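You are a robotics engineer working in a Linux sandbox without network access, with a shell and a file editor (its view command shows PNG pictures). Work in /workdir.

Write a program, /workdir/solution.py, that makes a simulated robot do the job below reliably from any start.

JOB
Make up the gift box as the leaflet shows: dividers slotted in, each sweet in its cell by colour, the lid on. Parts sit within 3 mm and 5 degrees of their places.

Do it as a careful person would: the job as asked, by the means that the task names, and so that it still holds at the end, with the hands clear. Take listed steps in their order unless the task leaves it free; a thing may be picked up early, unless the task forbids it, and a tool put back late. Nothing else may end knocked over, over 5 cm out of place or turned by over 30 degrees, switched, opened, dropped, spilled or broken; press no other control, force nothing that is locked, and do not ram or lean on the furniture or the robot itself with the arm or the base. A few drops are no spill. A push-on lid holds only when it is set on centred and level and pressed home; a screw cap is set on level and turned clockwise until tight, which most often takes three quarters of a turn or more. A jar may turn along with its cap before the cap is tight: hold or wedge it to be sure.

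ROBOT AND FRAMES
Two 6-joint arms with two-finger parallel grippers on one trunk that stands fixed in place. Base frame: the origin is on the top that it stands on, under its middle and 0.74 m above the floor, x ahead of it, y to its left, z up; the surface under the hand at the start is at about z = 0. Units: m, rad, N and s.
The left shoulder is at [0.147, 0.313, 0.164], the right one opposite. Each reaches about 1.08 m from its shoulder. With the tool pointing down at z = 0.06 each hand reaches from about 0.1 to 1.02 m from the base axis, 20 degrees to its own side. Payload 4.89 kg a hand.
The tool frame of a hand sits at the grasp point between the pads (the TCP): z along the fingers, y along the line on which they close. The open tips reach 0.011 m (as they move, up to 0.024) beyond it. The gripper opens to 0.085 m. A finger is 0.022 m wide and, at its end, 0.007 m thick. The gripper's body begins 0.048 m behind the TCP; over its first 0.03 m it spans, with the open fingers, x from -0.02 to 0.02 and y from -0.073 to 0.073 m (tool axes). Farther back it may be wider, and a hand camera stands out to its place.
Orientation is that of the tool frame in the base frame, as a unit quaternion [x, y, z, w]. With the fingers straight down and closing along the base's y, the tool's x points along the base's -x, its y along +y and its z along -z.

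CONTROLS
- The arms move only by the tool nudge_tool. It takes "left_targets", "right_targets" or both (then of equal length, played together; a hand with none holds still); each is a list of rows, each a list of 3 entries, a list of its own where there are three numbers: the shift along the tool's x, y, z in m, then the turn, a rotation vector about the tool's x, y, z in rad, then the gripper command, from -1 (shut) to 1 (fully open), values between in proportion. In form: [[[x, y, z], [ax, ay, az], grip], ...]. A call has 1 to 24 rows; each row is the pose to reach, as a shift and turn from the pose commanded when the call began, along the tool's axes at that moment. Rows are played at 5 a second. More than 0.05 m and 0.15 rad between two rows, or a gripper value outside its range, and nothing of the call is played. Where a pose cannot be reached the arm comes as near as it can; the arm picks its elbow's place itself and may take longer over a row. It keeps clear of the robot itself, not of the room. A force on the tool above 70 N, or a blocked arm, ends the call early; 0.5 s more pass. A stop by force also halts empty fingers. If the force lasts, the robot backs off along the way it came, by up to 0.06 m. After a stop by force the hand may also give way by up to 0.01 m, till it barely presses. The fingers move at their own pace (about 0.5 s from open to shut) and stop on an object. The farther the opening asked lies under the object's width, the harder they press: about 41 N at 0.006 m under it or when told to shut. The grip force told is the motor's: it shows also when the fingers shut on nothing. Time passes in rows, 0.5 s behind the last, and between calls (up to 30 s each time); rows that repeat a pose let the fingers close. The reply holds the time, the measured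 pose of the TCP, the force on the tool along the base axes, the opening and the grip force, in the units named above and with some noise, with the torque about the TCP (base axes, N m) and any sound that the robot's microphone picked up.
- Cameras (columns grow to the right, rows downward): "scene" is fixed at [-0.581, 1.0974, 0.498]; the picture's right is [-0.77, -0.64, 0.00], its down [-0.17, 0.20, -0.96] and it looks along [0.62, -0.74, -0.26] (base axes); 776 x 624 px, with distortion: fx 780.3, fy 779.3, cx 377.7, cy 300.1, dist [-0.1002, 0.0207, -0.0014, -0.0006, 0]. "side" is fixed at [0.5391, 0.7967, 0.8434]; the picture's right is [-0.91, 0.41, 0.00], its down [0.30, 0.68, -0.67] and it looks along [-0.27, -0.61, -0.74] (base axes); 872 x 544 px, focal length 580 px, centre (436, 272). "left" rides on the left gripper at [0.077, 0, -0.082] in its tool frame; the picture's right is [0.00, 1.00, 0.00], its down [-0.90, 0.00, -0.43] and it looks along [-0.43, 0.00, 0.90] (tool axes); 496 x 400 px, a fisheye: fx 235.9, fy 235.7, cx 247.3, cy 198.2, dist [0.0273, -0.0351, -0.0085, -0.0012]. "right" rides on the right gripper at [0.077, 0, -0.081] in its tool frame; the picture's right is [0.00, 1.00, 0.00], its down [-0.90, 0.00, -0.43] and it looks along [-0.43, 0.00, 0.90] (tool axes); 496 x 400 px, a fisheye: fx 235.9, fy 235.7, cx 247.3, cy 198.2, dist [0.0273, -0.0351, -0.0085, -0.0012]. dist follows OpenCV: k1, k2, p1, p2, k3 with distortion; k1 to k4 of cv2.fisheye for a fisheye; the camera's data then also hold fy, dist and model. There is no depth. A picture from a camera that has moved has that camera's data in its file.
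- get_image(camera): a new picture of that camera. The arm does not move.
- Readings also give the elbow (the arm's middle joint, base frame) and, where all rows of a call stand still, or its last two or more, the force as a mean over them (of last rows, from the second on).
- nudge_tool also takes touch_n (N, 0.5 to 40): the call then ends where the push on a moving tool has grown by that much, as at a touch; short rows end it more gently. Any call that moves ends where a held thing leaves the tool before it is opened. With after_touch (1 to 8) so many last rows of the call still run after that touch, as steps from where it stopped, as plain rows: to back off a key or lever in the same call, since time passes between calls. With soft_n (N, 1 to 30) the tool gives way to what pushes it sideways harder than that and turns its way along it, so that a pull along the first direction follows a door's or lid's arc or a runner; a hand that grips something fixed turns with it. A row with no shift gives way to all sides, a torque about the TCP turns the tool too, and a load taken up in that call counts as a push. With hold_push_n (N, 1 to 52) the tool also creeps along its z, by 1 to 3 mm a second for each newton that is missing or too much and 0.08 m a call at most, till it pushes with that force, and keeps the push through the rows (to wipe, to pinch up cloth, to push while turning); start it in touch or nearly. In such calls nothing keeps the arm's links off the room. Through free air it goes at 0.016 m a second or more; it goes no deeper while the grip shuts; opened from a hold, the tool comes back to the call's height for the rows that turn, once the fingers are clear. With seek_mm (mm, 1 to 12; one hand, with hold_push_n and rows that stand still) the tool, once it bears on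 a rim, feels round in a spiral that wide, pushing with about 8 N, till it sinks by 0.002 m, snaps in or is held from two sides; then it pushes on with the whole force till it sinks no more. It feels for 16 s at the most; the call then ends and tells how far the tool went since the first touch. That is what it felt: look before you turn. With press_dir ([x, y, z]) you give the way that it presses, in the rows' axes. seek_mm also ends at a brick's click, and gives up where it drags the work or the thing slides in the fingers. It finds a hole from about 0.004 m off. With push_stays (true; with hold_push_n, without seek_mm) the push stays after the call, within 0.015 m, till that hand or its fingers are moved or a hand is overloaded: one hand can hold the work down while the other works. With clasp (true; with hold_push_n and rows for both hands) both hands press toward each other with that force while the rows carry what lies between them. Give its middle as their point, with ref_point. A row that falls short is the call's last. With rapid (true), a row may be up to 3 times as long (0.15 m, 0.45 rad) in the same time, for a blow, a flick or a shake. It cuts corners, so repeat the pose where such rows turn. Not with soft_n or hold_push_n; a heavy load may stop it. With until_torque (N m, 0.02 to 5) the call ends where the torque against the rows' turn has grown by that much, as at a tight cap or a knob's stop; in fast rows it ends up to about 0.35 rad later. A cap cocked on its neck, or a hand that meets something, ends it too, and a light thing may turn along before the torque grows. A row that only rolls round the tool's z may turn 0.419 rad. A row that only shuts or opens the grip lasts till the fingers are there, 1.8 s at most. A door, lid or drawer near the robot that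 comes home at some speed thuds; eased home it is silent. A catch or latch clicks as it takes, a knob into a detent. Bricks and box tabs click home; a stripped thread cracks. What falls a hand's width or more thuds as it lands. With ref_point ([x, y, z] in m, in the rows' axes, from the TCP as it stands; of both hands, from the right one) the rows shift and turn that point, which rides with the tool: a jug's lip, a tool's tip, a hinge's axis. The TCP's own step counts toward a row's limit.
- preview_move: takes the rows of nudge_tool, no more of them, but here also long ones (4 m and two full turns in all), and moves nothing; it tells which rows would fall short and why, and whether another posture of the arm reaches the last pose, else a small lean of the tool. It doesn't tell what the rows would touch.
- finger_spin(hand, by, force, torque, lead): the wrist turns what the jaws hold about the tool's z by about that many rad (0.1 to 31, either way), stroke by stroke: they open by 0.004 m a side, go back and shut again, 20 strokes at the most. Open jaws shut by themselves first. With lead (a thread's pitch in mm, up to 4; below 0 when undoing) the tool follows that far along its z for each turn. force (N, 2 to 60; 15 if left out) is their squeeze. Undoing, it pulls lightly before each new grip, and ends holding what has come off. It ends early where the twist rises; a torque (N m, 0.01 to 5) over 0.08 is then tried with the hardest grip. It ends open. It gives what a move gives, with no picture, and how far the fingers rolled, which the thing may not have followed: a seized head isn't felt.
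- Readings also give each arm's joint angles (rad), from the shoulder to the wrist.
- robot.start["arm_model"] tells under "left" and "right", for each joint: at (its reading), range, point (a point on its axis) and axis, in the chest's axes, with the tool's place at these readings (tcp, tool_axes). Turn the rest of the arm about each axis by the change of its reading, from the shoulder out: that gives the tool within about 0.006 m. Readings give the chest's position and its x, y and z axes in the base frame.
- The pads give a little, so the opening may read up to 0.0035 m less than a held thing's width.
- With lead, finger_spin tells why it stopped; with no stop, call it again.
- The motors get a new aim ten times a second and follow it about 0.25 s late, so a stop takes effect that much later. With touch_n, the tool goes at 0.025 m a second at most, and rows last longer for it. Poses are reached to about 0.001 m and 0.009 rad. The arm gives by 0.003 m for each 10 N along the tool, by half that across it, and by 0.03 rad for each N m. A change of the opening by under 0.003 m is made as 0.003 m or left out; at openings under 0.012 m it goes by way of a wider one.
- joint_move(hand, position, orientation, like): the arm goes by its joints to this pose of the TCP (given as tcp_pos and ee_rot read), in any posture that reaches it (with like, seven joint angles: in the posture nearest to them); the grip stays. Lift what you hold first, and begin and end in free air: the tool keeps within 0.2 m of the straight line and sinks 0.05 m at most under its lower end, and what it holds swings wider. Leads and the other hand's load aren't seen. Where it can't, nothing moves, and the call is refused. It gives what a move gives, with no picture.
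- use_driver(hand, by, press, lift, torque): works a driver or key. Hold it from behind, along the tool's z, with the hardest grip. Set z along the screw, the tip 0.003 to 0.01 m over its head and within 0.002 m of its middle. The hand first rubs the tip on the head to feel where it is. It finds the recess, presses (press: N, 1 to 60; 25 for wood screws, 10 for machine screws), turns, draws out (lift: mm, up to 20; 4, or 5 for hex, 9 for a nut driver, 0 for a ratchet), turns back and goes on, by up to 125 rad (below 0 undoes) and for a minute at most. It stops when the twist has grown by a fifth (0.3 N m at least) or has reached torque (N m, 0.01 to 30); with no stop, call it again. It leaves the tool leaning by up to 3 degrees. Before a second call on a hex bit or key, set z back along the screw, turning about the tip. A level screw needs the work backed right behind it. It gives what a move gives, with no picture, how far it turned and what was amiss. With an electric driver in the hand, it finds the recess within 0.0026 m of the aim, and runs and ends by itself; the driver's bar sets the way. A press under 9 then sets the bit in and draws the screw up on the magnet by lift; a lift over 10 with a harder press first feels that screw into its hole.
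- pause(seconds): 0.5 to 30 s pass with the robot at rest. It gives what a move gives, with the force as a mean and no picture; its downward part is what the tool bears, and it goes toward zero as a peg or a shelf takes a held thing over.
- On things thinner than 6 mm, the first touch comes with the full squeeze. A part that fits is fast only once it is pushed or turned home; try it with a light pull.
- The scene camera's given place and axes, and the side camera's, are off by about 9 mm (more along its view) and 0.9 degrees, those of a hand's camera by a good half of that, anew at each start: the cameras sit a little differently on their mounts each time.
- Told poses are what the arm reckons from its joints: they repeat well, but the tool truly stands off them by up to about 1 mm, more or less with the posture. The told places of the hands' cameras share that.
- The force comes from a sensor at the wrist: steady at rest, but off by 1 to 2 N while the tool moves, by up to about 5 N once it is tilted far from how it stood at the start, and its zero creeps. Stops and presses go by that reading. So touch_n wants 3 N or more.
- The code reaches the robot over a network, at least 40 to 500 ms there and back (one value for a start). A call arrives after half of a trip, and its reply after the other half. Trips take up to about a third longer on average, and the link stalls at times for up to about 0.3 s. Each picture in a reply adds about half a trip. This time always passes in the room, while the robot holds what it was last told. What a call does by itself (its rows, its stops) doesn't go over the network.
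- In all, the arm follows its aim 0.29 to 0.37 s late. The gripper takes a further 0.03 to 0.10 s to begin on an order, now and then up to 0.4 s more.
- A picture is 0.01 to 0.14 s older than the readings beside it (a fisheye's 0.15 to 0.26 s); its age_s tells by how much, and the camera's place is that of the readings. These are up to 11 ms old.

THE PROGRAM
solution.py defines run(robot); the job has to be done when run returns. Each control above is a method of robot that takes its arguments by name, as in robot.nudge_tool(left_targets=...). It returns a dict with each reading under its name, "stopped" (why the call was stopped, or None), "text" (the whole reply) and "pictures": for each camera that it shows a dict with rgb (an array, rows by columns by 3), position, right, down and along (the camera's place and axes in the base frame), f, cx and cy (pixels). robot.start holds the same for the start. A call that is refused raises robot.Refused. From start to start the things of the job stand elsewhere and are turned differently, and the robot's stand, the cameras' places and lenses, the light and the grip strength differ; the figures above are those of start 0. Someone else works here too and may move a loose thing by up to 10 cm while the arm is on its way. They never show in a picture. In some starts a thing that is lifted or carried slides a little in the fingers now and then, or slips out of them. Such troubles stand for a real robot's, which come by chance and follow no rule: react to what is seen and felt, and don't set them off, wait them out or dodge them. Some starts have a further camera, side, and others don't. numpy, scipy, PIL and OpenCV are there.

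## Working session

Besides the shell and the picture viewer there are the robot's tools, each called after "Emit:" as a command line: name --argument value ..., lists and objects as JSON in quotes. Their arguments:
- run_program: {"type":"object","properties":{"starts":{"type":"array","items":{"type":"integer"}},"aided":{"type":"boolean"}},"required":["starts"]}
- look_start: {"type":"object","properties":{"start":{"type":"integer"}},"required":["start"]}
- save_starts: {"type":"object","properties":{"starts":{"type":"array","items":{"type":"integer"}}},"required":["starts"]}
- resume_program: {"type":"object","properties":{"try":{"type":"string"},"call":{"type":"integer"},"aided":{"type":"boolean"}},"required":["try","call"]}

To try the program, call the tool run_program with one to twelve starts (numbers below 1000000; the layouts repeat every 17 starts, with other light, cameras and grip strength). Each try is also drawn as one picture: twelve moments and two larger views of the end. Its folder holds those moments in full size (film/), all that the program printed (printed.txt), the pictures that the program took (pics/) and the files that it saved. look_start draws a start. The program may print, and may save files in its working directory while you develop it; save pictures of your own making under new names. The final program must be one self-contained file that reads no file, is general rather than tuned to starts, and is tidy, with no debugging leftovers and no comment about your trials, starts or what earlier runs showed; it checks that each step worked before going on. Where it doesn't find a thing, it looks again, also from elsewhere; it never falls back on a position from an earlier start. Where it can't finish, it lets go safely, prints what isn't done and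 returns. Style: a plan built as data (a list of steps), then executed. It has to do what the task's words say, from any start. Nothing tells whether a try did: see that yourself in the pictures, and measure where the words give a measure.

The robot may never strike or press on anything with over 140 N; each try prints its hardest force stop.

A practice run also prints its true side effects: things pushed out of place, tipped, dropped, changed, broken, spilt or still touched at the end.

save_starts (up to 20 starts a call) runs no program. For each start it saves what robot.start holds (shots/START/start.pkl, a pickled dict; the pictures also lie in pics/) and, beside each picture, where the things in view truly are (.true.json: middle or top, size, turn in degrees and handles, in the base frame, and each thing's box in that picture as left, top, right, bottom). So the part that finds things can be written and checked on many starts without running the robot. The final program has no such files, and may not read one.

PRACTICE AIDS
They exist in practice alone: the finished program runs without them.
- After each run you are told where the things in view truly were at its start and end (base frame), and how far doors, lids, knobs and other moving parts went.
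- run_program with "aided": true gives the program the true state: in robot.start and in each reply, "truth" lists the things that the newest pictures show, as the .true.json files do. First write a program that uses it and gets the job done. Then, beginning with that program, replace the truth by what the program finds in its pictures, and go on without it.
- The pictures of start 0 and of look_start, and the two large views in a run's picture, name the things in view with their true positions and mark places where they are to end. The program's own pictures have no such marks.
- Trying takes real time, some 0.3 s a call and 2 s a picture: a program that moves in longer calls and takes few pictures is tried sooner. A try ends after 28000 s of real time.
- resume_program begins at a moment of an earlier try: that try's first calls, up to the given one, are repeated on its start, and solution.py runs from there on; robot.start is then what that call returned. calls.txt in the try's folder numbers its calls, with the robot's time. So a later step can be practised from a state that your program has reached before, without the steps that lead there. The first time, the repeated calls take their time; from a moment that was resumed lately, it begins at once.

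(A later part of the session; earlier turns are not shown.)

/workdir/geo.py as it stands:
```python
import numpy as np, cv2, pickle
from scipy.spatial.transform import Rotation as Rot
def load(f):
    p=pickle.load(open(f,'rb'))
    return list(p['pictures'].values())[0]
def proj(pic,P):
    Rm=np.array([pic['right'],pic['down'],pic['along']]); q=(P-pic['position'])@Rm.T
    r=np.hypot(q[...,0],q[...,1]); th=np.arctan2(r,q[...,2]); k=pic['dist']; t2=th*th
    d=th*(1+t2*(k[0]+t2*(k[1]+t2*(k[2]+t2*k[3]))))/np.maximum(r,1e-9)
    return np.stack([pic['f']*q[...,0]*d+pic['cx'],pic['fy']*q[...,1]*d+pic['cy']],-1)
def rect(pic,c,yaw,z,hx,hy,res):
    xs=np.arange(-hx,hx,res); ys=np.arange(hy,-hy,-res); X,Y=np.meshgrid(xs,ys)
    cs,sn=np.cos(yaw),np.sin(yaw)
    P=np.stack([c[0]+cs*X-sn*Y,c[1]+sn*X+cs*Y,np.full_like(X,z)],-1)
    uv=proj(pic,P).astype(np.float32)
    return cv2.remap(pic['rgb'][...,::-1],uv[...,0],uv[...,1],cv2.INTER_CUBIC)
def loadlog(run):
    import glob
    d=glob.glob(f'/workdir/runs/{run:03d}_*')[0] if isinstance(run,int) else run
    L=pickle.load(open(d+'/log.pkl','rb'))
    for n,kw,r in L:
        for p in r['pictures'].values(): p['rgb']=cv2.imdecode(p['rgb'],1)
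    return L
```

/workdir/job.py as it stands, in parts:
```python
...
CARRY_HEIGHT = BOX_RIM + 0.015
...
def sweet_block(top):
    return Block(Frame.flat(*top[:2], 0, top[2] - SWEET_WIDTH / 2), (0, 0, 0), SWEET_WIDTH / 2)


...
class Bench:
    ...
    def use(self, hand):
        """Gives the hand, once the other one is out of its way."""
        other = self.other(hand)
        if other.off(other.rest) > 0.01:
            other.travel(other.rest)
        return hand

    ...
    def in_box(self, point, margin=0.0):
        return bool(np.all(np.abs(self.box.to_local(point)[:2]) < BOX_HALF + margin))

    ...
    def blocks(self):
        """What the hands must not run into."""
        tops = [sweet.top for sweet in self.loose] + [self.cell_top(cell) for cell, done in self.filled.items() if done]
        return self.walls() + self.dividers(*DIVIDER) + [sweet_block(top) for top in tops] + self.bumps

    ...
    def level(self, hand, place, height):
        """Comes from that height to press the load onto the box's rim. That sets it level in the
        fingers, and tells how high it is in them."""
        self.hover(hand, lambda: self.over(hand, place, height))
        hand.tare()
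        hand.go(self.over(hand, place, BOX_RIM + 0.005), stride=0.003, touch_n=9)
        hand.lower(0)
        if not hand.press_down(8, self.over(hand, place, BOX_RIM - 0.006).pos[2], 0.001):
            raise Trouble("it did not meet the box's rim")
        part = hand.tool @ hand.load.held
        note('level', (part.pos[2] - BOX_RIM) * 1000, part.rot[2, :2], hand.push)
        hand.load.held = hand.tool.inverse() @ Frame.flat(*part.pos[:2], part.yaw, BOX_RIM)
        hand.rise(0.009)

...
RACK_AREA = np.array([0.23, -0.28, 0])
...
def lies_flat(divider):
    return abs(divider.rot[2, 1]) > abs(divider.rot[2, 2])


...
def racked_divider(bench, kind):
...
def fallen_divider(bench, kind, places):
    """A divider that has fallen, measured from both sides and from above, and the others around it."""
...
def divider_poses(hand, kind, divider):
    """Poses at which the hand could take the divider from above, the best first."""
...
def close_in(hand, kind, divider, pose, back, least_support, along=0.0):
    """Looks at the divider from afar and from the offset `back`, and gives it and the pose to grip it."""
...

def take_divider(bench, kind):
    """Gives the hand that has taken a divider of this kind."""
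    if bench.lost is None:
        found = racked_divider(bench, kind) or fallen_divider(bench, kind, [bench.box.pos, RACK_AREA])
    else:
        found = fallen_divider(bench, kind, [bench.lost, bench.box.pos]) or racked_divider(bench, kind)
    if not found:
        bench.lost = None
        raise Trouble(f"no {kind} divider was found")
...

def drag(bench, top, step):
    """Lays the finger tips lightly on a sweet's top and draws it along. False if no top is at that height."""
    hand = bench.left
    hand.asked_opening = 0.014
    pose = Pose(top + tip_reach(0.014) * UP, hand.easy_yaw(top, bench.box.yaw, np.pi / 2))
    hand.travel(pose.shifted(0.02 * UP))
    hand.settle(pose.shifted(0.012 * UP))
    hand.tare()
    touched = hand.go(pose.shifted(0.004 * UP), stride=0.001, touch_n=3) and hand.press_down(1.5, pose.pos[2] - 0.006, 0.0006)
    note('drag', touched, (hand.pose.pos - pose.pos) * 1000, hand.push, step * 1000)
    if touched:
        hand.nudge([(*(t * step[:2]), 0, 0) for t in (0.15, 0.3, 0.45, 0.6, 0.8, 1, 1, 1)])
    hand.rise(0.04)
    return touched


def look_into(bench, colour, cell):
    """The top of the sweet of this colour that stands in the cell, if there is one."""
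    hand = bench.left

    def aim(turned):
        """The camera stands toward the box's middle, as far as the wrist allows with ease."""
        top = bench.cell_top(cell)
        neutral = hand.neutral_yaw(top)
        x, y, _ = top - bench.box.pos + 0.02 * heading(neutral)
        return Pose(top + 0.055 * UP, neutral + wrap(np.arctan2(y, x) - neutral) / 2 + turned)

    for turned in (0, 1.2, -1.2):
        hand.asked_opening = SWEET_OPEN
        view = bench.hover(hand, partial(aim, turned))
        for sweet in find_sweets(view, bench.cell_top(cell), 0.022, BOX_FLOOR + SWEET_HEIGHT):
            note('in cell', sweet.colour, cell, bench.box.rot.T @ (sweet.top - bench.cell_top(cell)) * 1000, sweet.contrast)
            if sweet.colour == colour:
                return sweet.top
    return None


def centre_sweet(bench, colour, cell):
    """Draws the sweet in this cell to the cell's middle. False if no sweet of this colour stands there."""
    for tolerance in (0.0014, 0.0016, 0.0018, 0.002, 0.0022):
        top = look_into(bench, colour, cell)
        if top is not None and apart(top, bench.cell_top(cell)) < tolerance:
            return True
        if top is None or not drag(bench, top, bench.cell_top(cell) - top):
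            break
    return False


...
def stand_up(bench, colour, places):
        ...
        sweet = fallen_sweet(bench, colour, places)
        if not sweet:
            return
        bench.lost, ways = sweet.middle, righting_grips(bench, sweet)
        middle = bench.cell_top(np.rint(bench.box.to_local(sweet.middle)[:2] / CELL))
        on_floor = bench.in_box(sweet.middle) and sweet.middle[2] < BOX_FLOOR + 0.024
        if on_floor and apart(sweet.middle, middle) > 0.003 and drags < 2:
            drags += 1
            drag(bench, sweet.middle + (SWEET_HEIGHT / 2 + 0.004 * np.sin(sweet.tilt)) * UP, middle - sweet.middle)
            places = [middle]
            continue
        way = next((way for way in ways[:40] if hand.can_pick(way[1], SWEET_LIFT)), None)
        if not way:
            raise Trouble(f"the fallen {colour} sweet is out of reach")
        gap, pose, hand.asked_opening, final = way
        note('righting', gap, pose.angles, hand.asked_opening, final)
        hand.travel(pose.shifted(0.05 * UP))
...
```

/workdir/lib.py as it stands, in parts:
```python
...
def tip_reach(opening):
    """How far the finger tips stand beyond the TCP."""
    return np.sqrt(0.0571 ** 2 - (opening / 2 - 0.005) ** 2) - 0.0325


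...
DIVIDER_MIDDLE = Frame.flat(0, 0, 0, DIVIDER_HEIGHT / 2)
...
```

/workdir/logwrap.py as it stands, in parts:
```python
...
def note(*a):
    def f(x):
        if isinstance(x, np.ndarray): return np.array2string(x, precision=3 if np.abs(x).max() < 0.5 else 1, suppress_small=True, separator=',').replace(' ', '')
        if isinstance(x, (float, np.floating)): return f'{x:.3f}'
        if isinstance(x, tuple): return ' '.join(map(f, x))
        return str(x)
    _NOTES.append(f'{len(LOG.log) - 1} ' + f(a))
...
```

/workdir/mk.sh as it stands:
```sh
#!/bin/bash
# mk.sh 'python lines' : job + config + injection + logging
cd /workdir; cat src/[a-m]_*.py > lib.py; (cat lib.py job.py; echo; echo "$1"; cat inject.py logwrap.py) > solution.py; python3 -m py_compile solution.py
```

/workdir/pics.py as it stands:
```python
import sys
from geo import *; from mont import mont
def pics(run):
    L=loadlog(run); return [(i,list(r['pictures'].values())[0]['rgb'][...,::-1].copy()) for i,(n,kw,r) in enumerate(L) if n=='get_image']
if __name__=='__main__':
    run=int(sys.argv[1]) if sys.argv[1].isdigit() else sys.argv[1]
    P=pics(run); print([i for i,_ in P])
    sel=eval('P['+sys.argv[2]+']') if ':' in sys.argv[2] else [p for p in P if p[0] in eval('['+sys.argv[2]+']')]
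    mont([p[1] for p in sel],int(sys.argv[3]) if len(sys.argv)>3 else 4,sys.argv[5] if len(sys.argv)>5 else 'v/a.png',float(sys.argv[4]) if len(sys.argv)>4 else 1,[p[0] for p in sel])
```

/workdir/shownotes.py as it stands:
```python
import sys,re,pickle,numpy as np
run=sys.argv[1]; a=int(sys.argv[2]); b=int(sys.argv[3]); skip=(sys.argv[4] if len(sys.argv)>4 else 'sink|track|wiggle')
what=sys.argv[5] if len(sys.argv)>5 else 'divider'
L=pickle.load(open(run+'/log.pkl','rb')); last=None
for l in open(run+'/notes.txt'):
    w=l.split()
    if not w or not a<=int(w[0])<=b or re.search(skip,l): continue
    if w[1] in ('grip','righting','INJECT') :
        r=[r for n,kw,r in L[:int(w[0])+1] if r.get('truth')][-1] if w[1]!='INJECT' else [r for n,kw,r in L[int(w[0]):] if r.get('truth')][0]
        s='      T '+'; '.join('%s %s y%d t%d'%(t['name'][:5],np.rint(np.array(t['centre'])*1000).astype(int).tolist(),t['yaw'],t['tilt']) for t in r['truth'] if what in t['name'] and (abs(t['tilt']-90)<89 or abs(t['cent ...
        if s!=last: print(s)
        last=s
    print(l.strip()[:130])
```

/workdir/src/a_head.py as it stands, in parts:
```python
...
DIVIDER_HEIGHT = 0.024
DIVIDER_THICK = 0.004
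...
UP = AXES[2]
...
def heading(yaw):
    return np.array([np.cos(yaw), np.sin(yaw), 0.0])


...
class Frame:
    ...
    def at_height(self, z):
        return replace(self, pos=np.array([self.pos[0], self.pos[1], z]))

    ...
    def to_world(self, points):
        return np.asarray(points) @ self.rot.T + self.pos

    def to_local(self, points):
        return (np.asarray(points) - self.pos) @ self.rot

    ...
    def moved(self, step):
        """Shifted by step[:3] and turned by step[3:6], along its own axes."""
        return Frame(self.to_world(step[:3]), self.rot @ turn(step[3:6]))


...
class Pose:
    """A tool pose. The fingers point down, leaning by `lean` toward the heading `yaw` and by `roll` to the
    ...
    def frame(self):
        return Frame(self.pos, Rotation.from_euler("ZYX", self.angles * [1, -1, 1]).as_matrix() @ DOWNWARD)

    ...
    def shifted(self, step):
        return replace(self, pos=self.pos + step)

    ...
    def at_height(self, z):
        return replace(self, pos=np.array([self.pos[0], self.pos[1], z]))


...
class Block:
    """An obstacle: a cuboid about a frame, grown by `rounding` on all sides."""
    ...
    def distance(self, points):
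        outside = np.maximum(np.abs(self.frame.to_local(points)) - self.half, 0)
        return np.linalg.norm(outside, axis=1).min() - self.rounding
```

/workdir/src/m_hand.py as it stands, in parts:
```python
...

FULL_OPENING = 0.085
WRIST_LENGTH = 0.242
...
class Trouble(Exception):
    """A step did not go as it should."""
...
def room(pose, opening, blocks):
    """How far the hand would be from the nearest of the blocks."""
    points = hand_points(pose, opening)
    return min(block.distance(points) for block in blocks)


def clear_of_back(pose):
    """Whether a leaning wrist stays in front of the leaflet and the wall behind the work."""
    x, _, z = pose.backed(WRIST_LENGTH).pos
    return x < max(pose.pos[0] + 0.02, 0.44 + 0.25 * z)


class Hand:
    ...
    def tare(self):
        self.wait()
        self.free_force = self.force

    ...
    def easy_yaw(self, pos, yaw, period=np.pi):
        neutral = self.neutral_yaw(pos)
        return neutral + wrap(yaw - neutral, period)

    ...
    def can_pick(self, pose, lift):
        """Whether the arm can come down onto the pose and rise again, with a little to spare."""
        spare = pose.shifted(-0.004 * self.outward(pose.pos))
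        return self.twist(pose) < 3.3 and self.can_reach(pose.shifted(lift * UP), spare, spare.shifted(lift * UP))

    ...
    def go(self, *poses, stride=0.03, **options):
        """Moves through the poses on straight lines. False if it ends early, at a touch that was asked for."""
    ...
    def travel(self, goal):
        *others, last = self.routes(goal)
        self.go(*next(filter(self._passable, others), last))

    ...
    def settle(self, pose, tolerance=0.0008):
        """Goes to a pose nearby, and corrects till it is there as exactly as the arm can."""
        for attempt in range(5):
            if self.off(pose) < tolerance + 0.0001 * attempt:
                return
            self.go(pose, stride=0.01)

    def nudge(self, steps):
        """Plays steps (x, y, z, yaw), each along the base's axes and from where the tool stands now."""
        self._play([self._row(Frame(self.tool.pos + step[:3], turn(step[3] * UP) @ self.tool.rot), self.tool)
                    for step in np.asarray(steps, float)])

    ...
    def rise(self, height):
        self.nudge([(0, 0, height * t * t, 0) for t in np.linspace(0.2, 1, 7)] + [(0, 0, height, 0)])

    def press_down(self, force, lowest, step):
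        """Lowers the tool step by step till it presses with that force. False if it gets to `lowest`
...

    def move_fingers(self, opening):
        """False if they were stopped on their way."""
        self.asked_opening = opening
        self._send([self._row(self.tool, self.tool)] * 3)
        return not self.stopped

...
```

View /workdir/runs/024_start8/film.png

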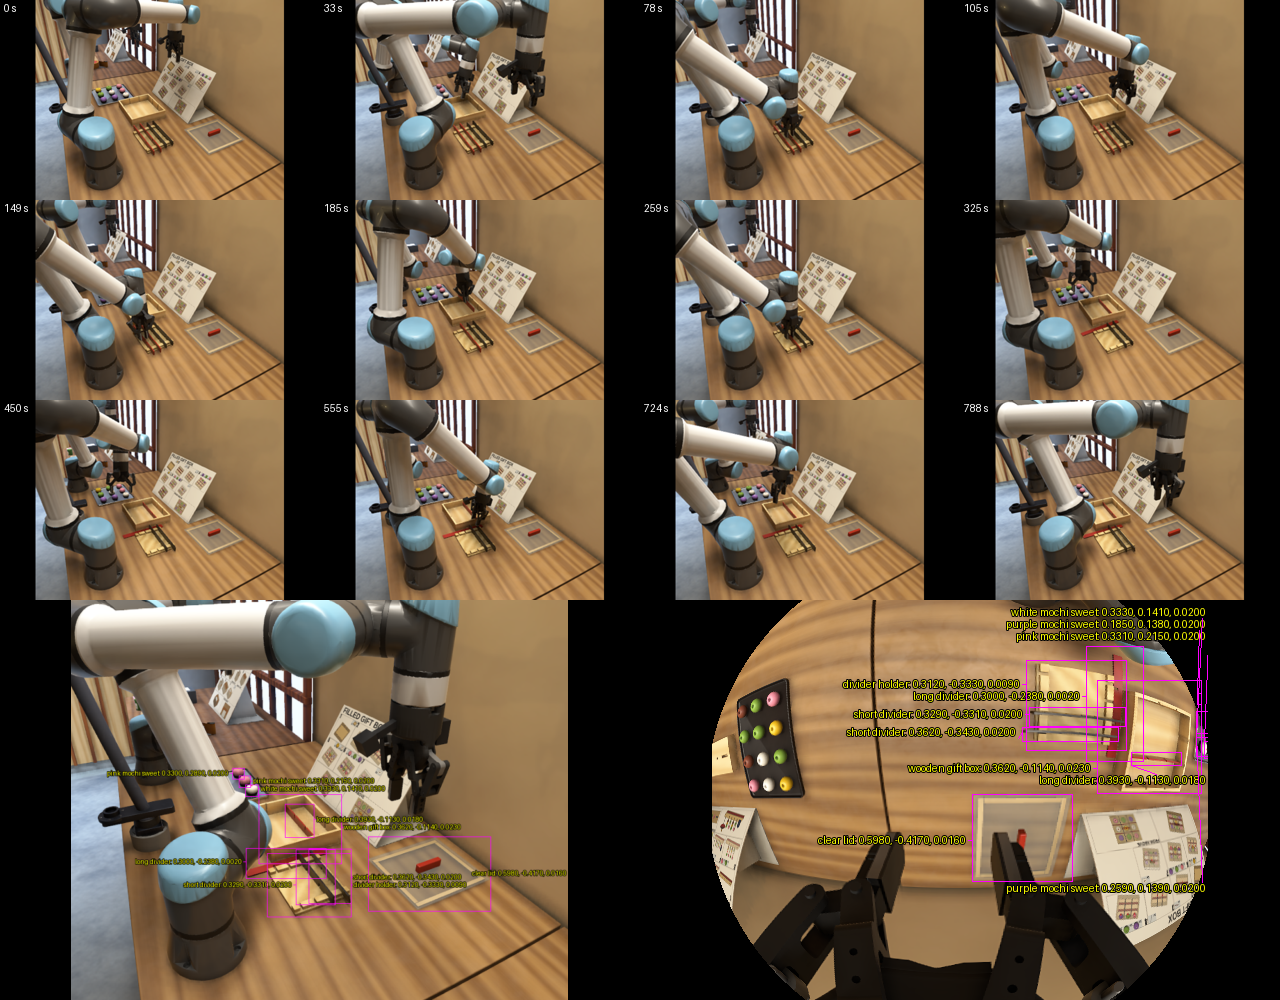

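```bash
cd /workdir && cat calls.py | head -20; python3 calls.py runs/024_start8 240 258 right | cut -c1-200; python3 - <<'E'
import json,glob
for f in sorted(glob.glob('/workdir/shots/8/pics/*.true.json'))[:4]:
    for t in json.load(open(f)):
        if isinstance(t,dict) and 'holder' in t['name']: print(t)
E
python3 pics.py runs/024_start8 "209,212,242,246,258,279" 3 0.9
```

```text
import sys
from dev import *
np.set_printoptions(precision=1,suppress=True,linewidth=200)
L=loadlog(sys.argv[1]); side=sys.argv[4]; p=[np.array(r[side+"_tcp_pos"])*1000 for n,kw,r in L[:int(sys.argv[2])+1] if side+"_tcp_pos" in r][-1]
for i in range(int(sys.argv[2]),int(sys.argv[3])+1):
    n,kw,r=L[i]
    if n=='get_image': 
        if r.get('truth'):
            t=min(r['truth'],key=lambda t:np.linalg.norm(np.array(t['centre'])-p/1000+0.02*UP)); print(i,'img',t['name'][:12],t['centre'],t['yaw'],t['tilt'],t['foot_top_z'])
        continue
    if n=='preview_move': print(i,'preview',r['text'][:150]); continue
    p=np.array(r[side+'_tcp_pos'])*1000; P=Pose.of(toolof(r,side),0); rows=kw.get(side+'_targets',[])
    print(i,n[:5],len(rows),'g%.4f'%((rows[-1][2]+1)*0.0425) if rows else '',p,'yaw %.2f lean %.2f'%(P.yaw,P.lean),r[side+'_wrist_force'],r[side+'_width'],r[side+'_grip_force'],(r['stopped'] or '')[:60],r.get('sound',''),[k for k in r if 'sound' in k or 'hear' in k])
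240 preview every row is in reach
241 nudge 11 g0.0420 [ 353.1 -198.8   81. ] yaw 0.14 lean -0.01 [-0.2, -0.7, 0.2] 0.0416 0.1   []
242 img long divider [0.298, -0.205, 0.002] 8.0 90 [0.0, 0.004]
243 nudge 4 g0.0420 [ 352.3 -197.1   54.6] yaw 0.14 lean 0.00 [-1.3, 2.8, 8.4] 0.0455 2.6   []
244 nudge 2 g0.0420 [ 351.9 -197.5   53.8] yaw 0.14 lean -0.00 [-1.1, 3.3, 10.9] 0.0458 2.6   []
245 nudge 2 g0.0420 [ 351.8 -198.6   51.5] yaw 0.14 lean -0.00 [0.0, 2.8, 8.7] 0.0465 1.6   []
246 img long divider [0.298, -0.205, 0.002] 8.0 90 [0.0, 0.004]
247 pause 0  [ 351.8 -198.6   51.4] yaw 0.14 lean -0.00 [0.3, 2.6, 8.4] 0.0465 2.2   []
248 nudge 7 g0.0420 [ 351.6 -198.6   45.2] yaw 0.14 lean -0.00 [-0.1, 1.0, 2.1] 0.0479 1.3 stopped in row 4 (right hand): the force on the tool changed  []
249 pause 0  [ 351.6 -199.3   44.6] yaw 0.14 lean -0.00 [1.2, 1.4, 3.7] 0.0465 1.4   []
250 preview every row is in reach
251 pause 0  [ 351.6 -199.3   44.7] yaw 0.14 lean -0.00 [1.1, 1.2, 3.5] 0.0465 1.6   []
252 nudge 3 g0.0515 [ 351.6 -199.4   44.3] yaw 0.14 lean -0.00 [-0.4, -0.1, -0.5] 0.0511 0.1   []
253 nudge 6 g0.0515 [ 350.8 -199.5   84.1] yaw 0.14 lean -0.00 [-0.5, -0.6, -0.9] 0.0511 0.1   []
254 nudge 3 g0.0515 [ 350.8 -199.2  139.9] yaw 0.14 lean -0.00 [-0.4, -0.5, -1.0] 0.0511 0.0   []
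255 preview every row is in reach
256 preview every row is in reach
257 nudge 10 g0.0850 [ 243.7 -132.1  184.2] yaw 1.03 lean -0.09 [-0.2, -0.8, -0.3] 0.0851 0.0   []
258 img wooden gift  [0.351, -0.092, 0.023] -83.0 0 [0.0, 0.046]
[7, 9, 11, 13, 15, 19, 21, 23, 25, 27, 30, 33, 36, 38, 60, 63, 66, 69, 72, 75, 78, 81, 84, 90, 93, 107, 120, 153, 156, 159, 162, 165, 190, 193, 196, 199, 202, 205, 209, 212, 224, 227, 230, 233, 236, 239, 242, 246, 258, 261, 264, 267, 270, 273, 276, 279, 283, 294, 297, 300, 303, 306, 309, 312, 316, 328, 331, 334, 337, 340, 343, 346, 349, 352, 355, 358, 361, 364, 367, 374, 377, 380, 383, 386, 389, 392, 395, 398, 401, 404, 407, 410, 418, 420, 431, 434, 437, 440, 443, 446, 449, 452, 455, 458, 461, 464, 467, 470, 473, 476, 484, 486, 497, 500, 503, 506, 509, 512, 515, 518, 521, 524, 527, 530, 533, 536, 539, 542, 553, 568, 571, 574, 577, 580, 583, 586, 589, 592, 595, 598, 601, 604, 615, 619]
```

View /workdir/v/a.png

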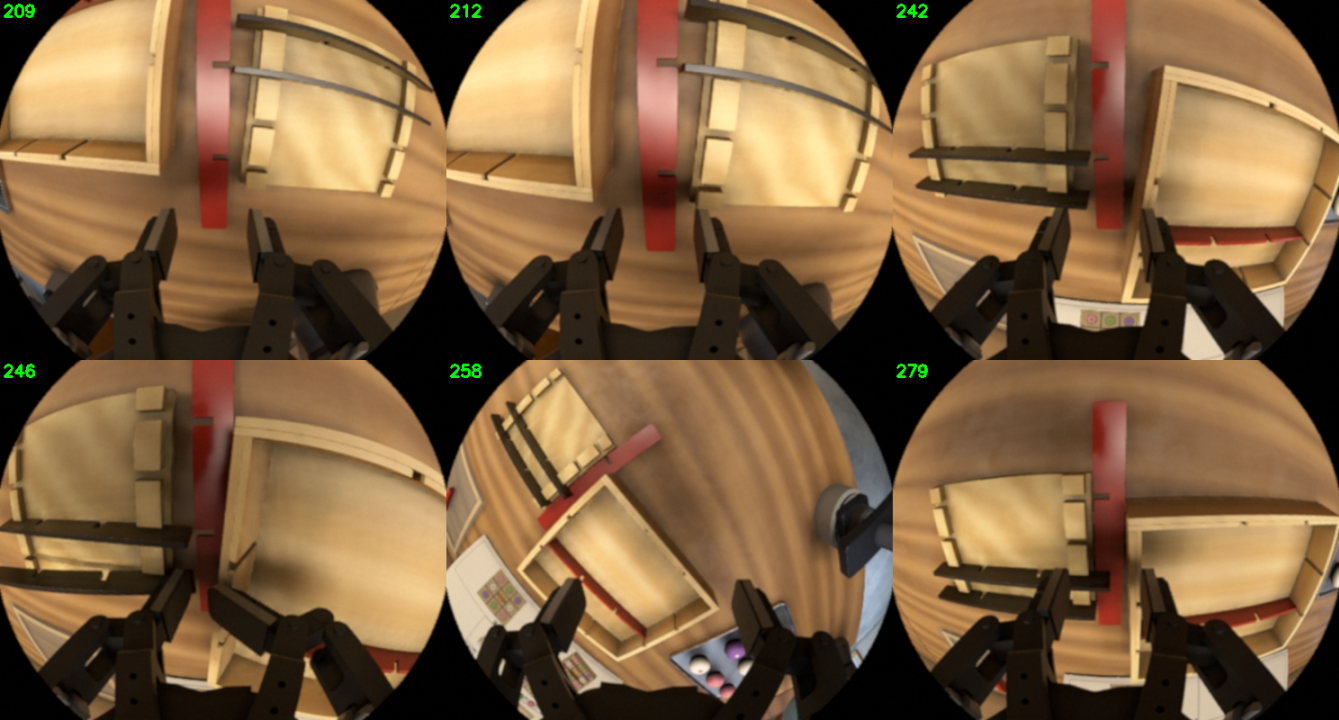

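```bash
cd /workdir && python3 - <<'E'
def sub(path, a, b, n=1):
    s=open(path).read(); assert s.count(a)==n, (path, a, s.count(a)); open(path,'w').write(s.replace(a,b))
A='src/a_head.py'; J='job.py'; H='src/m_hand.py'
sub(A,'''        outside = np.maximum(np.abs(self.frame.to_local(points)) - self.half, 0)
        return np.linalg.norm(outside, axis=1).min() - self.rounding
''','''        """How far the nearest of the points is from it; below zero if one lies inside."""
        beyond = np.abs(self.frame.to_local(points)) - self.half
        return (np.linalg.norm(np.maximum(beyond, 0), axis=1) + np.minimum(beyond.max(1), 0)).min() - self.rounding
''')
sub(H,'''def clear_of_back(pose):''','''def room_from_above(pose, opening, blocks):
    return min(room(pose.shifted(height * UP), opening, blocks) for height in np.arange(0, 0.045, 0.006))


def clear_of_back(pose):''')
sub(H,'''    def move_fingers(self, opening):''','''    def drag(self, top, yaw, step):
        """Lays the finger tips lightly on a thing's top and draws it along. False if no top is at that height."""
        self.asked_opening = 0.014
        pose = Pose(top + tip_reach(self.asked_opening) * UP, yaw)
        self.travel(pose.at_height(max(pose.pos[2] + 0.02, 0.082)))
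        self.settle(pose.at_height(max(pose.pos[2] + 0.012, 0.074)))
        self.tare()
        free = self.go(pose.shifted(0.004 * UP), stride=0.002, touch_n=3)
        touched = free and self.press_down(1.5, pose.pos[2] - 0.006, 0.0006)
        note('drag', free, touched, (self.pose.pos - pose.pos) * 1000, self.push, step * 1000)
        if touched:
            self.nudge([(*(t * step[:2]), 0, 0) for t in [*np.linspace(0.1, 1, 10), 1, 1]])
        self.rise(max(0.04, 0.09 - self.pose.pos[2]))
        return touched

    def move_fingers(self, opening):''')
s=open(J).read()
a=s.index("def drag(bench, top, step):"); b=s.index("def look_into(")
s=s[:a]+'''def drag_sweet(bench, top, step):
    return bench.left.drag(top, bench.left.easy_yaw(top, bench.box.yaw, np.pi / 2), step)


'''+s[b:]
s=s.replace("not drag(bench, top,","not drag_sweet(bench, top,").replace("            drag(bench, sweet.middle +","            drag_sweet(bench, sweet.middle +")
a=s.index("def take_divider("); b=s.index("    hand.tare()\n    if hand.go(pose.shifted(0.008 * UP)")
s=s[:a]+'''def find_divider(bench, kind):
    """A divider of this kind that is not in its grooves, and the fallen ones around it."""
    if bench.lost is None:
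        found = racked_divider(bench, kind) or fallen_divider(bench, kind, [bench.box.pos, RACK_AREA])
    else:
        found = fallen_divider(bench, kind, [bench.lost, bench.box.pos]) or racked_divider(bench, kind)
    if not found:
        bench.lost = None
        raise Trouble(f"no {kind} divider was found")
    return found


def draw_out(bench, hand, divider, blocks):
    """Draws a flat divider along its length, to where there is more room beside it."""
    def space(shift):
        return max(min(block.distance([middle.to_world([along + shift, 0, 0])]) for block in blocks) for along in ends)

    middle, ends = divider @ DIVIDER_MIDDLE, (0.05, -0.05)
    for shift, along in product(sorted((0.045, -0.045), key=space, reverse=True), (0, *ends)):
        top, step = middle.to_world([along, 0, 0]) + DIVIDER_THICK / 2 * UP, shift * heading(middle.yaw)
        pose = Pose(top + tip_reach(0.014) * UP, hand.easy_yaw(top, middle.yaw + np.pi / 2))
        if all(room_from_above(end, 0.014, blocks) > 0.001 and hand.can_pick(end, CARRY_HEIGHT)
               for end in (pose, pose.shifted(step))):
            bench.lost, bench.bumps = middle.pos + step, []
            return hand.drag(top, pose.yaw, step)
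    return False


def take_divider(bench, kind):
    """Gives the hand that has taken a divider of this kind."""
    divider, neighbours = find_divider(bench, kind)
    width, lift = DIVIDER_HEIGHT if lies_flat(divider) else DIVIDER_THICK, max(CARRY_HEIGHT - divider.pos[2], 0.04)
    hand, blocks = bench.use(bench.right), bench.blocks() + neighbours
    grips = [(room_from_above(pose, width + play, blocks + bench.bumps), pose, width + play)
             for play in (0.018, 0.009) for pose in divider_poses(hand, kind, divider)]
    grips.sort(key=lambda grip: -min(grip[0] // 0.001, 3))
    gap, pose, opening = next((grip for grip in grips if hand.can_pick(grip[1], lift)), (-1, None, None))
    if gap < 0.001 and lies_flat(divider) and not bench.in_box(divider.pos) and draw_out(bench, hand, divider, blocks):
        raise Trouble(f"the {kind} divider had to be drawn into the open")
    if not pose:
        raise Trouble(f"the {kind} divider is out of reach")
    note('grip', lies_flat(divider), pose.angles, divider.to_local(pose.pos) * 1000, gap, opening)
    hand.asked_opening = opening
    hand.travel(pose.shifted(lift * UP))
    divider, pose = close_in(hand, kind, divider, pose, (0.03 if gap > 0.003 else lift - 0.008) * UP, 0.35, 0.003)
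    bench.bumps.append(Block(pose.frame.moved([0, 0, tip_reach(opening), 0, 0, 0]), (0, opening / 2, 0), 0.012))
'''+s[b:]
s=s.replace("+ [sweet_block(top) for top in tops] + self.bumps","+ [sweet_block(top) for top in tops]")
open(J,'w').write(s)
E
grep -n "tip_reach(0.014)\|0.014" job.py src/m_hand.py; python3 - <<'E'
import sys; sys.path.insert(0,'/workdir')
from dev import *
print(tip_reach(0.014), tip_reach(0.04))
E
grep -n "def " dev.py; cat resume.py | head -40
```

```text
job.py:382:        pose = Pose(top + tip_reach(0.014) * UP, hand.easy_yaw(top, middle.yaw + np.pi / 2))
job.py:383:        if all(room_from_above(end, 0.014, blocks) > 0.001 and hand.can_pick(end, CARRY_HEIGHT)
job.py:520:    return Pose(top - 0.0175 * UP, yaw, lean).backed(0.014 + 0.004 * abs(lean))
src/m_hand.py:28:            (0.014, pad + 0.032, tip - 0.047), (0.02, 0.01, -0.048), (0.04, 0.02, -0.078)]
src/m_hand.py:256:        self.asked_opening = 0.014
0.02456496298079934 0.022594555084872042
5:def toolof(r,side): return Frame(np.array(r[side+'_tcp_pos']),Rotation.from_quat(r[side+'_ee_rot']).as_matrix())
6:def views(run,cams=None):
17:def top(v,frame,hx,hy,cell,img=None):
21:def draw(v,outline=None,frame=None,s=2,im=None,col=(0,255,0),gamma=0.8):
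27:def shot(s,side):
37:def err(frame,T,name):
44:def survey(s):
54:def jobviews(run):
68:def drops():
73:def stored(name):
78:def mkview(d,png):
81:def surveys(name='v/surveys.pkl',sel=None):

def resume(robot):
    if 'arm_model' in robot.start and 'left' in robot.start.get('pictures',{}) and 'right' in robot.start['pictures']: return
    s = dict(robot.pause(seconds=0.5)); s['pictures'] = {}
    for c in ('left','right'): s['pictures'].update(robot.get_image(camera=c)['pictures'])
    s['arm_model'] = {'left': {'point': [[0.06,0.42,0]]}, 'right': {'point': [[0.06,-0.42,0]]}}
    robot.start = s
```

```bash
cd /workdir && sed -i 's/tip_reach(0.014)/tip_reach(NARROW_OPENING)/; s/room_from_above(end, 0.014, blocks)/room_from_above(end, NARROW_OPENING, blocks)/' job.py && sed -i 's/self.asked_opening = 0.014/self.asked_opening = NARROW_OPENING/; s/^FULL_OPENING = 0.085/FULL_OPENING = 0.085\nNARROW_OPENING = 0.014/' src/m_hand.py && ./mk.sh 'BUDGET=2000; SEED=1; FAULTS={"sweet":0.4}; ROWS=(2,20); PLAN=PLAN[:16]+PLAN[-1:]' && echo ok
```

```text
ok
```

Emit:
run_program --starts '[0,2,5,7]' --aided true

```text
start 0: the program ran to its end; ended at 1164 s after 778 calls; force stops 0; side effects: none; picture: runs/025_start0/film.png
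truly, at the start (base frame, m): wooden gift box middle [0.345, 0.048, 0.023], turned 8.0 degrees; long divider middle [0.138, -0.176, 0.02], turned -95.0 degrees; short divider middle [0.206, -0.181, 0.02], turned -95.0 degrees; long divider middle [0.172, -0.178, 0.02], turned -95.0 degrees; short divider middle [0.24, -0.184, 0.02], turned -95.0 degrees; pink mochi sweet middle [0.45, 0.407, 0.02], turned -90.0 degrees; green mochi sweet middle [0.376, 0.48, 0.02], turned -53.0 degrees; purple mochi sweet middle [0.303, 0.332, 0.02], turned -16.0 degrees; white mochi sweet middle [0.376, 0.406, 0.02], turned 21.0 degrees; yellow mochi sweet middle [0.302, 0.48, 0.02], turned 58.0 degrees; white mochi sweet middle [0.451, 0.333, 0.02], turned 95.0 degrees; purple mochi sweet middle [0.377, 0.332, 0.02], turned 132.0 degrees; green mochi sweet middle [0.302, 0.406, 0.02], turned 169.0 degrees; pink mochi sweet middle [0.45, 0.481, 0.02], turned -154.0 degrees; clear lid middle [0.48, -0.245, 0.016], turned 9.0 degrees; gift box leaflet middle [0.625, 0.159, 0.133], turned -89.0 degrees
truly, at the end (base frame, m): wooden gift box middle [0.345, 0.048, 0.023], turned 8.0 degrees; long divider middle [0.341, 0.079, 0.018], turned -172.0 degrees; short divider middle [0.38, 0.053, 0.018], turned -82.0 degrees; long divider middle [0.349, 0.018, 0.018], turned -172.0 degrees; short divider middle [0.311, 0.044, 0.018], turned -82.0 degrees; pink mochi sweet middle [0.267, 0.1, 0.022], turned -150.0 degrees; green mochi sweet middle [0.337, 0.11, 0.022], turned -29.0 degrees; purple mochi sweet middle [0.284, -0.023, 0.022], turned -147.0 degrees; white mochi sweet middle [0.415, 0.057, 0.022], turned -44.0 degrees; yellow mochi sweet middle [0.346, 0.048, 0.022],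 turned -31.0 degrees; white mochi sweet middle [0.276, 0.039, 0.022], turned 46.0 degrees; purple mochi sweet middle [0.407, 0.12, 0.022], turned -124.0 degrees; green mochi sweet middle [0.354, -0.012, 0.022], turned 69.0 degrees; pink mochi sweet middle [0.423, -0.003, 0.022], turned 135.0 degrees; clear lid middle [0.48, -0.245, 0.016], turned 9.0 degrees; sweets tray middle [0.376, 0.406, 0.006], turned -90.0 degrees
slot in the first long divider: it has slipped out of the right hand
INJECT put the purple sweet in row 1, cell 3 [0.32  0.226 0.088]
put the purple sweet in row 1, cell 3: it has slipped out of the left hand
The gift box is made up.

start 2: the program ran to its end; ended at 996 s after 704 calls; force stops 0; side effects: none; picture: runs/025_start2/film.png
truly, at the start (base frame, m): wooden gift box middle [0.325, 0.047, 0.023], turned -84.0 degrees; long divider middle [0.062, -0.184, 0.02], turned -77.0 degrees; short divider middle [0.128, -0.169, 0.02], turned -77.0 degrees; long divider middle [0.095, -0.177, 0.02], turned -77.0 degrees; short divider middle [0.161, -0.162, 0.02], turned -77.0 degrees; pink mochi sweet middle [0.392, 0.344, 0.02], turned -90.0 degrees; green mochi sweet middle [0.319, 0.418, 0.02], turned -53.0 degrees; purple mochi sweet middle [0.244, 0.271, 0.02], turned -16.0 degrees; white mochi sweet middle [0.318, 0.344, 0.02], turned 21.0 degrees; yellow mochi sweet middle [0.245, 0.419, 0.02], turned 58.0 degrees; white mochi sweet middle [0.392, 0.27, 0.02], turned 95.0 degrees; purple mochi sweet middle [0.318, 0.27, 0.02], turned 132.0 degrees; green mochi sweet middle [0.244, 0.345, 0.02], turned 169.0 degrees; pink mochi sweet middle [0.393, 0.418, 0.02], turned -154.0 degrees; clear lid middle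 [0.429, -0.294, 0.016], turned 115.0 degrees; red tape gun middle [0.154, 0.954, 0.029], turned 10.0 degrees
truly, at the end (base frame, m): wooden gift box middle [0.326, 0.046, 0.023], turned -84.0 degrees; long divider middle [0.296, 0.043, 0.018], turned -84.0 degrees; short divider middle [0.323, 0.082, 0.018], turned -174.0 degrees; long divider middle [0.357, 0.05, 0.018], turned -84.0 degrees; short divider middle [0.33, 0.011, 0.018], turned -174.0 degrees; pink mochi sweet middle [0.382, 0.122, 0.022], turned -57.0 degrees; green mochi sweet middle [0.388, 0.053, 0.022], turned -116.0 degrees; purple mochi sweet middle [0.244, 0.271, 0.02], turned -16.0 degrees; white mochi sweet middle [0.319, 0.116, 0.022], turned 53.0 degrees; yellow mochi sweet middle [0.392, 0.27, 0.02], turned 34.0 degrees; white mochi sweet middle [0.372, 0.311, 0.02], turned 100.0 degrees; purple mochi sweet middle [0.395, -0.017, 0.022], turned 102.0 degrees; green mochi sweet middle [0.244, 0.345, 0.02], turned 169.0 degrees; pink mochi sweet middle [0.393, 0.418, 0.02], turned -154.0 degrees; clear lid middle [0.429, -0.294, 0.016], turned 115.0 degrees; sweets tray middle [0.318, 0.344, 0.006], turned -90.0 degrees
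INJECT put the white sweet in row 2, cell 1 [0.32  0.193 0.088]
put the white sweet in row 2, cell 1: it has slipped out of the left hand
put the yellow sweet in row 2, cell 2: something is in the way to the yellow sweet
put the yellow sweet in row 2, cell 2: something is in the way to the yellow sweet
put the yellow sweet in row 2, cell 2: something is in the way to the yellow sweet
put the yellow sweet in row 2, cell 2: something is in the way to the yellow sweet
put the yellow sweet in row 2, cell 2: something is in the way to the yellow sweet
put the yellow sweet in row 2, cell 2: something is in the way to the yellow sweet
put the yellow sweet in row 2, cell 2: something is in the way to the yellow sweet
put the yellow sweet in row 2, cell 2: something is in the way to the yellow sweet
put the yellow sweet in row 2, cell 2: something is in the way to the yellow sweet
put the yellow sweet in row 2, cell 2: something is in the way to the yellow sweet
Not done: put the yellow sweet in row 2, cell 2; put the white sweet in row 2, cell 3; put the purple sweet in row 3, cell 1; put the green sweet in row 3, cell 2; put the pink sweet in row 3, cell 3

start 5: the program ran to its end; ended at 1441 s after 808 calls; force stops 0; side effects: none; picture: runs/025_start5/film.png
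truly, at the start (base frame, m): wooden gift box middle [0.36, 0.01, 0.023], turned -90.0 degrees; long divider middle [0.206, -0.213, 0.02], turned -110.0 degrees; short divider middle [0.27, -0.236, 0.02], turned -110.0 degrees; long divider middle [0.238, -0.224, 0.02], turned -110.0 degrees; short divider middle [0.302, -0.247, 0.02], turned -110.0 degrees; pink mochi sweet middle [0.403, 0.281, 0.02], turned -112.0 degrees; green mochi sweet middle [0.362, 0.377, 0.02], turned -75.0 degrees; purple mochi sweet middle [0.238, 0.266, 0.02], turned -38.0 degrees; white mochi sweet middle [0.334, 0.308, 0.02], turned -1.0 degrees; yellow mochi sweet middle [0.293, 0.404, 0.02], turned 36.0 degrees; white mochi sweet middle [0.376, 0.212, 0.02], turned 73.0 degrees; purple mochi sweet middle [0.307, 0.239, 0.02], turned 110.0 degrees; green mochi sweet middle [0.266, 0.335, 0.02], turned 147.0 degrees; pink mochi sweet middle [0.43, 0.35, 0.02], turned -176.0 degrees; clear lid middle [0.499, -0.303, 0.016], turned -110.0 degrees; gift box leaflet middle [0.611, 0.079, 0.133], turned -88.0 degrees
truly, at the end (base frame, m): wooden gift box middle [0.359, 0.01, 0.023], turned -90.0 degrees; long divider middle [0.328, 0.01, 0.018], turned -90.0 degrees; short divider middle [0.359, 0.045, 0.018], turned 180.0 degrees; long divider middle [0.39, 0.01, 0.018], turned -90.0 degrees; short divider middle [0.359, -0.025, 0.018], turned 180.0 degrees; pink mochi sweet middle [0.421, 0.079, 0.022], turned -72.0 degrees; green mochi sweet middle [0.298, 0.01, 0.022], turned -132.0 degrees; purple mochi sweet middle [0.421, -0.06, 0.022], turned -56.0 degrees; white mochi sweet middle [0.359, 0.079, 0.022], turned 31.0 degrees; yellow mochi sweet middle [0.359, 0.009,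 0.022], turned -19.0 degrees; white mochi sweet middle [0.36, -0.061, 0.022], turned 48.0 degrees; purple mochi sweet middle [0.298, 0.08, 0.022], turned 159.0 degrees; green mochi sweet middle [0.423, 0.009, 0.022], turned 110.0 degrees; pink mochi sweet middle [0.296, -0.06, 0.022], turned 31.0 degrees; clear lid middle [0.499, -0.303, 0.016], turned -110.0 degrees; sweets tray middle [0.334, 0.308, 0.006], turned -112.0 degrees
INJECT put the pink sweet in row 1, cell 1 [0.429 0.349 0.088]
put the pink sweet in row 1, cell 1: it has slipped out of the left hand
INJECT put the green sweet in row 1, cell 2 [0.362 0.377 0.089]
put the green sweet in row 1, cell 2: it has slipped out of the left hand
INJECT put the white sweet in row 2, cell 3 [0.333 0.247 0.088]
put the white sweet in row 2, cell 3: it has slipped out of the left hand
The gift box is made up.

start 7: the program ran to its end; ended at 1381 s after 1227 calls; force stops 0; side effects: none; picture: runs/025_start7/film.png
truly, at the start (base frame, m): wooden gift box middle [0.294, 0.021, 0.023], turned 33.0 degrees; long divider middle [0.181, -0.329, 0.02], turned -61.0 degrees; short divider middle [0.241, -0.296, 0.02], turned -61.0 degrees; long divider middle [0.211, -0.312, 0.02], turned -61.0 degrees; short divider middle [0.27, -0.279, 0.02], turned -61.0 degrees; pink mochi sweet middle [0.371, 0.313, 0.02], turned -87.0 degrees; green mochi sweet middle [0.293, 0.384, 0.02], turned -50.0 degrees; purple mochi sweet middle [0.226, 0.233, 0.02], turned -13.0 degrees; white mochi sweet middle [0.297, 0.31, 0.02], turned 24.0 degrees; yellow mochi sweet middle [0.219, 0.38, 0.02], turned 61.0 degrees; white mochi sweet middle [0.374, 0.239, 0.02], turned 98.0 degrees; purple mochi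 sweet middle [0.3, 0.236, 0.02], turned 135.0 degrees; green mochi sweet middle [0.223, 0.307, 0.02], turned 172.0 degrees; pink mochi sweet middle [0.367, 0.387, 0.02], turned -151.0 degrees; clear lid middle [0.501, -0.306, 0.016], turned -96.0 degrees; gift box leaflet middle [0.595, 0.12, 0.133], turned -88.0 degrees
truly, at the end (base frame, m): wooden gift box middle [0.292, 0.018, 0.023], turned 33.0 degrees; long divider middle [0.309, -0.007, 0.018], turned -147.0 degrees; short divider middle [0.263, -0.001, 0.018], turned -57.0 degrees; long divider middle [0.275, 0.044, 0.018], turned -147.0 degrees; short divider middle [0.321, 0.038, 0.018], turned 123.0 degrees; pink mochi sweet middle [0.199, 0.032, 0.022], turned 172.0 degrees; green mochi sweet middle [0.258, 0.07, 0.022], turned -88.0 degrees; purple mochi sweet middle [0.267, -0.071, 0.022], turned -92.0 degrees; white mochi sweet middle [0.35, 0.056, 0.022], turned 20.0 degrees; yellow mochi sweet middle [0.291, 0.019, 0.022], turned 34.0 degrees; white mochi sweet middle [0.233, -0.02, 0.022], turned 10.0 degrees; purple mochi sweet middle [0.316, 0.109, 0.022], turned 126.0 degrees; green mochi sweet middle [0.223, 0.307, 0.02], turned 171.0 degrees; pink mochi sweet middle [0.27, 0.367, 0.02], turned -146.0 degrees; clear lid middle [0.501, -0.306, 0.016], turned -96.0 degrees; sweets tray middle [0.297, 0.31, 0.006], turned -87.0 degrees
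INJECT put the green sweet in row 1, cell 2 [0.368 0.313 0.088]
put the green sweet in row 1, cell 2: it has slipped out of the left hand
INJECT put the purple sweet in row 1, cell 3 [0.299 0.236 0.079]
put the purple sweet in row 1, cell 3: it has slipped out of the left hand
INJECT put the yellow sweet in row 2, cell 2 [0.373 0.264 0.092]
put the yellow sweet in row 2, cell 2: it has slipped out of the left hand
INJECT put the green sweet in row 3, cell 2 [0.226 0.304 0.089]
put the green sweet in row 3, cell 2: it has slipped out of the left hand
put the green sweet in row 3, cell 2: the fallen green sweet is out of reach
put the green sweet in row 3, cell 2: the fallen green sweet is out of reach
put the green sweet in row 3, cell 2: the fallen green sweet is out of reach
put the green sweet in row 3, cell 2: the fallen green sweet is out of reach
put the green sweet in row 3, cell 2: the fallen green sweet is out of reach
put the green sweet in row 3, cell 2: the fallen green sweet is out of reach
put the green sweet in row 3, cell 2: the fallen green sweet is out of reach
put the green sweet in row 3, cell 2: the left hand can't get a look at [0.12 0.4 ]
put the green sweet in row 3, cell 2: the fallen green sweet is out of reach
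Not done: put the green sweet in row 3, cell 2; put the pink sweet in row 3, cell 3
```

```bash
cd /workdir; grep -v " sink \| track \| pinch " runs/025_start2/notes.txt | sed -n '/INJECT/,$p' | cut -c1-150 | head -48
```

```text
432 INJECT [320.2,192.8,88.] False
432 TROUBLE it has slipped out of the left hand
438 STEP put the white sweet in row 2, cell 1
454 tumbled 0.783 2.195 [343.8,181.3,20.]
455 righting 0.003 [1.7,0.3,0.] 0.054 -0.850
459 reached [0.7,-0.2,0.2]
480 down [0.1,-0.1,6.3] 3.380 0.038 3.000
491 tumbled 0.567 0.958 [232.1,306.2,18.9]
491 tumbled 0.526 0.160 [412.,248.5,15.8]
491 tumbled 0.519 0.196 [411.5,368.4,15.8]
491 tumbled 0.511 0.750 [488.4,355.1,17.6]
491 tumbled 0.507 0.304 [356.5,434.2,16.3]
494 sweet white 0 [0.8,0.9,0.] 1.069
496 sweet white 0 [0.058,0.105,0.] 1.026
517 down [-0.1,0.4,-0.9] 2.720 0.040 1.700
521 in cell white -1 0 [0.171,-0.338,0.] 1.214
521 STEP put the yellow sweet in row 2, cell 2
528 sweet yellow -0.300 [0.6,1.,0.] 1.688
530 sweet yellow -0.300 [0.2,-0.123,0.] 1.675
551 down [0.8,0.4,-2.2] 2.620 0.040 2.300
556 sweet yellow 0 [0.283,0.283,0.] 1.692
558 sweet yellow 0 [0.032,0.023,0.] 1.675
559 TROUBLE something is in the way to the yellow sweet
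565 STEP put the yellow sweet in row 2, cell 2
571 sweet yellow 0 [0.7,0.4,0.] 1.677
573 sweet yellow 0 [0.023,-0.025,0.] 1.676
574 TROUBLE something is in the way to the yellow sweet
580 STEP put the yellow sweet in row 2, cell 2
586 sweet yellow 0 [0.6,0.9,0.] 1.644
588 sweet yellow 0 [-0.125,-0.003,0.] 1.689
589 TROUBLE something is in the way to the yellow sweet
595 STEP put the yellow sweet in row 2, cell 2
601 sweet yellow 0 [0.3,0.5,0.] 1.710
603 sweet yellow 0 [-0.294,-0.234,0.] 1.669
604 TROUBLE something is in the way to the yellow sweet
610 STEP put the yellow sweet in row 2, cell 2
616 sweet yellow 0 [1.,1.,0.] 1.789
618 sweet yellow 0 [-0.085,0.046,0.] 1.693
619 TROUBLE something is in the way to the yellow sweet
625 STEP put the yellow sweet in row 2, cell 2
631 sweet yellow 0 [0.4,-0.5,0.] 1.716
633 sweet yellow 0 [-0.039,0.129,0.] 1.621
634 TROUBLE something is in the way to the yellow sweet
640 STEP put the yellow sweet in row 2, cell 2
646 sweet yellow 0 [1.5,0.8,0.] 1.756
648 sweet yellow 0 [0.001,-0.171,0.] 1.715
649 TROUBLE something is in the way to the yellow sweet
655 STEP put the yellow sweet in row 2, cell 2
```

```bash
cd /workdir && python3 shownotes.py runs/025_start7 0 5000 | grep -v " sink \| track \| pinch " | sed -n '/row 3, cell 2/,$p' | cut -c1-170 | head -40
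```

```text
748 STEP put the green sweet in row 3, cell 2
755 sweet green -0.300 [0.7,0.3,0.] 1.211
757 sweet green -0.300 [0.064,-0.012,0.] 1.214
761 INJECT [226.3,304.2,88.8] False
761 TROUBLE it has slipped out of the left hand
767 STEP put the green sweet in row 3, cell 2
776 tumbled 0.771 0.125 [221.9,305.2,18.8]
776 tumbled 0.601 2.625 [111.8,382.1,46.1]
816 TROUBLE the fallen green sweet is out of reach
820 STEP put the green sweet in row 3, cell 2
831 tumbled 0.626 3.012 [98.5,460.,36.]
871 TROUBLE the fallen green sweet is out of reach
875 STEP put the green sweet in row 3, cell 2
886 tumbled 0.642 2.631 [116.2,431.4,61.2]
926 TROUBLE the fallen green sweet is out of reach
930 STEP put the green sweet in row 3, cell 2
942 tumbled 0.626 2.882 [110.4,447.9,62.]
982 TROUBLE the fallen green sweet is out of reach
986 STEP put the green sweet in row 3, cell 2
997 tumbled 0.795 0.203 [224.6,308.3,19.7]
997 tumbled 0.604 2.644 [80.8,471.4,58.5]
1037 TROUBLE the fallen green sweet is out of reach
1041 STEP put the green sweet in row 3, cell 2
1052 tumbled 0.619 2.811 [110.6,442.9,57.1]
1092 TROUBLE the fallen green sweet is out of reach
1096 STEP put the green sweet in row 3, cell 2
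1108 tumbled 0.629 2.662 [124.2,400.6,79.2]
1148 TROUBLE the fallen green sweet is out of reach
1152 STEP put the green sweet in row 3, cell 2
1164 TROUBLE the left hand can't get a look at [0.12 0.4 ]
1168 STEP put the green sweet in row 3, cell 2
1179 tumbled 0.638 0.096 [224.,306.7,15.6]
1179 tumbled 0.604 2.539 [-36.7,399.6,26.5]
1219 TROUBLE the fallen green sweet is out of reach
1223 STEP clear the hands
```

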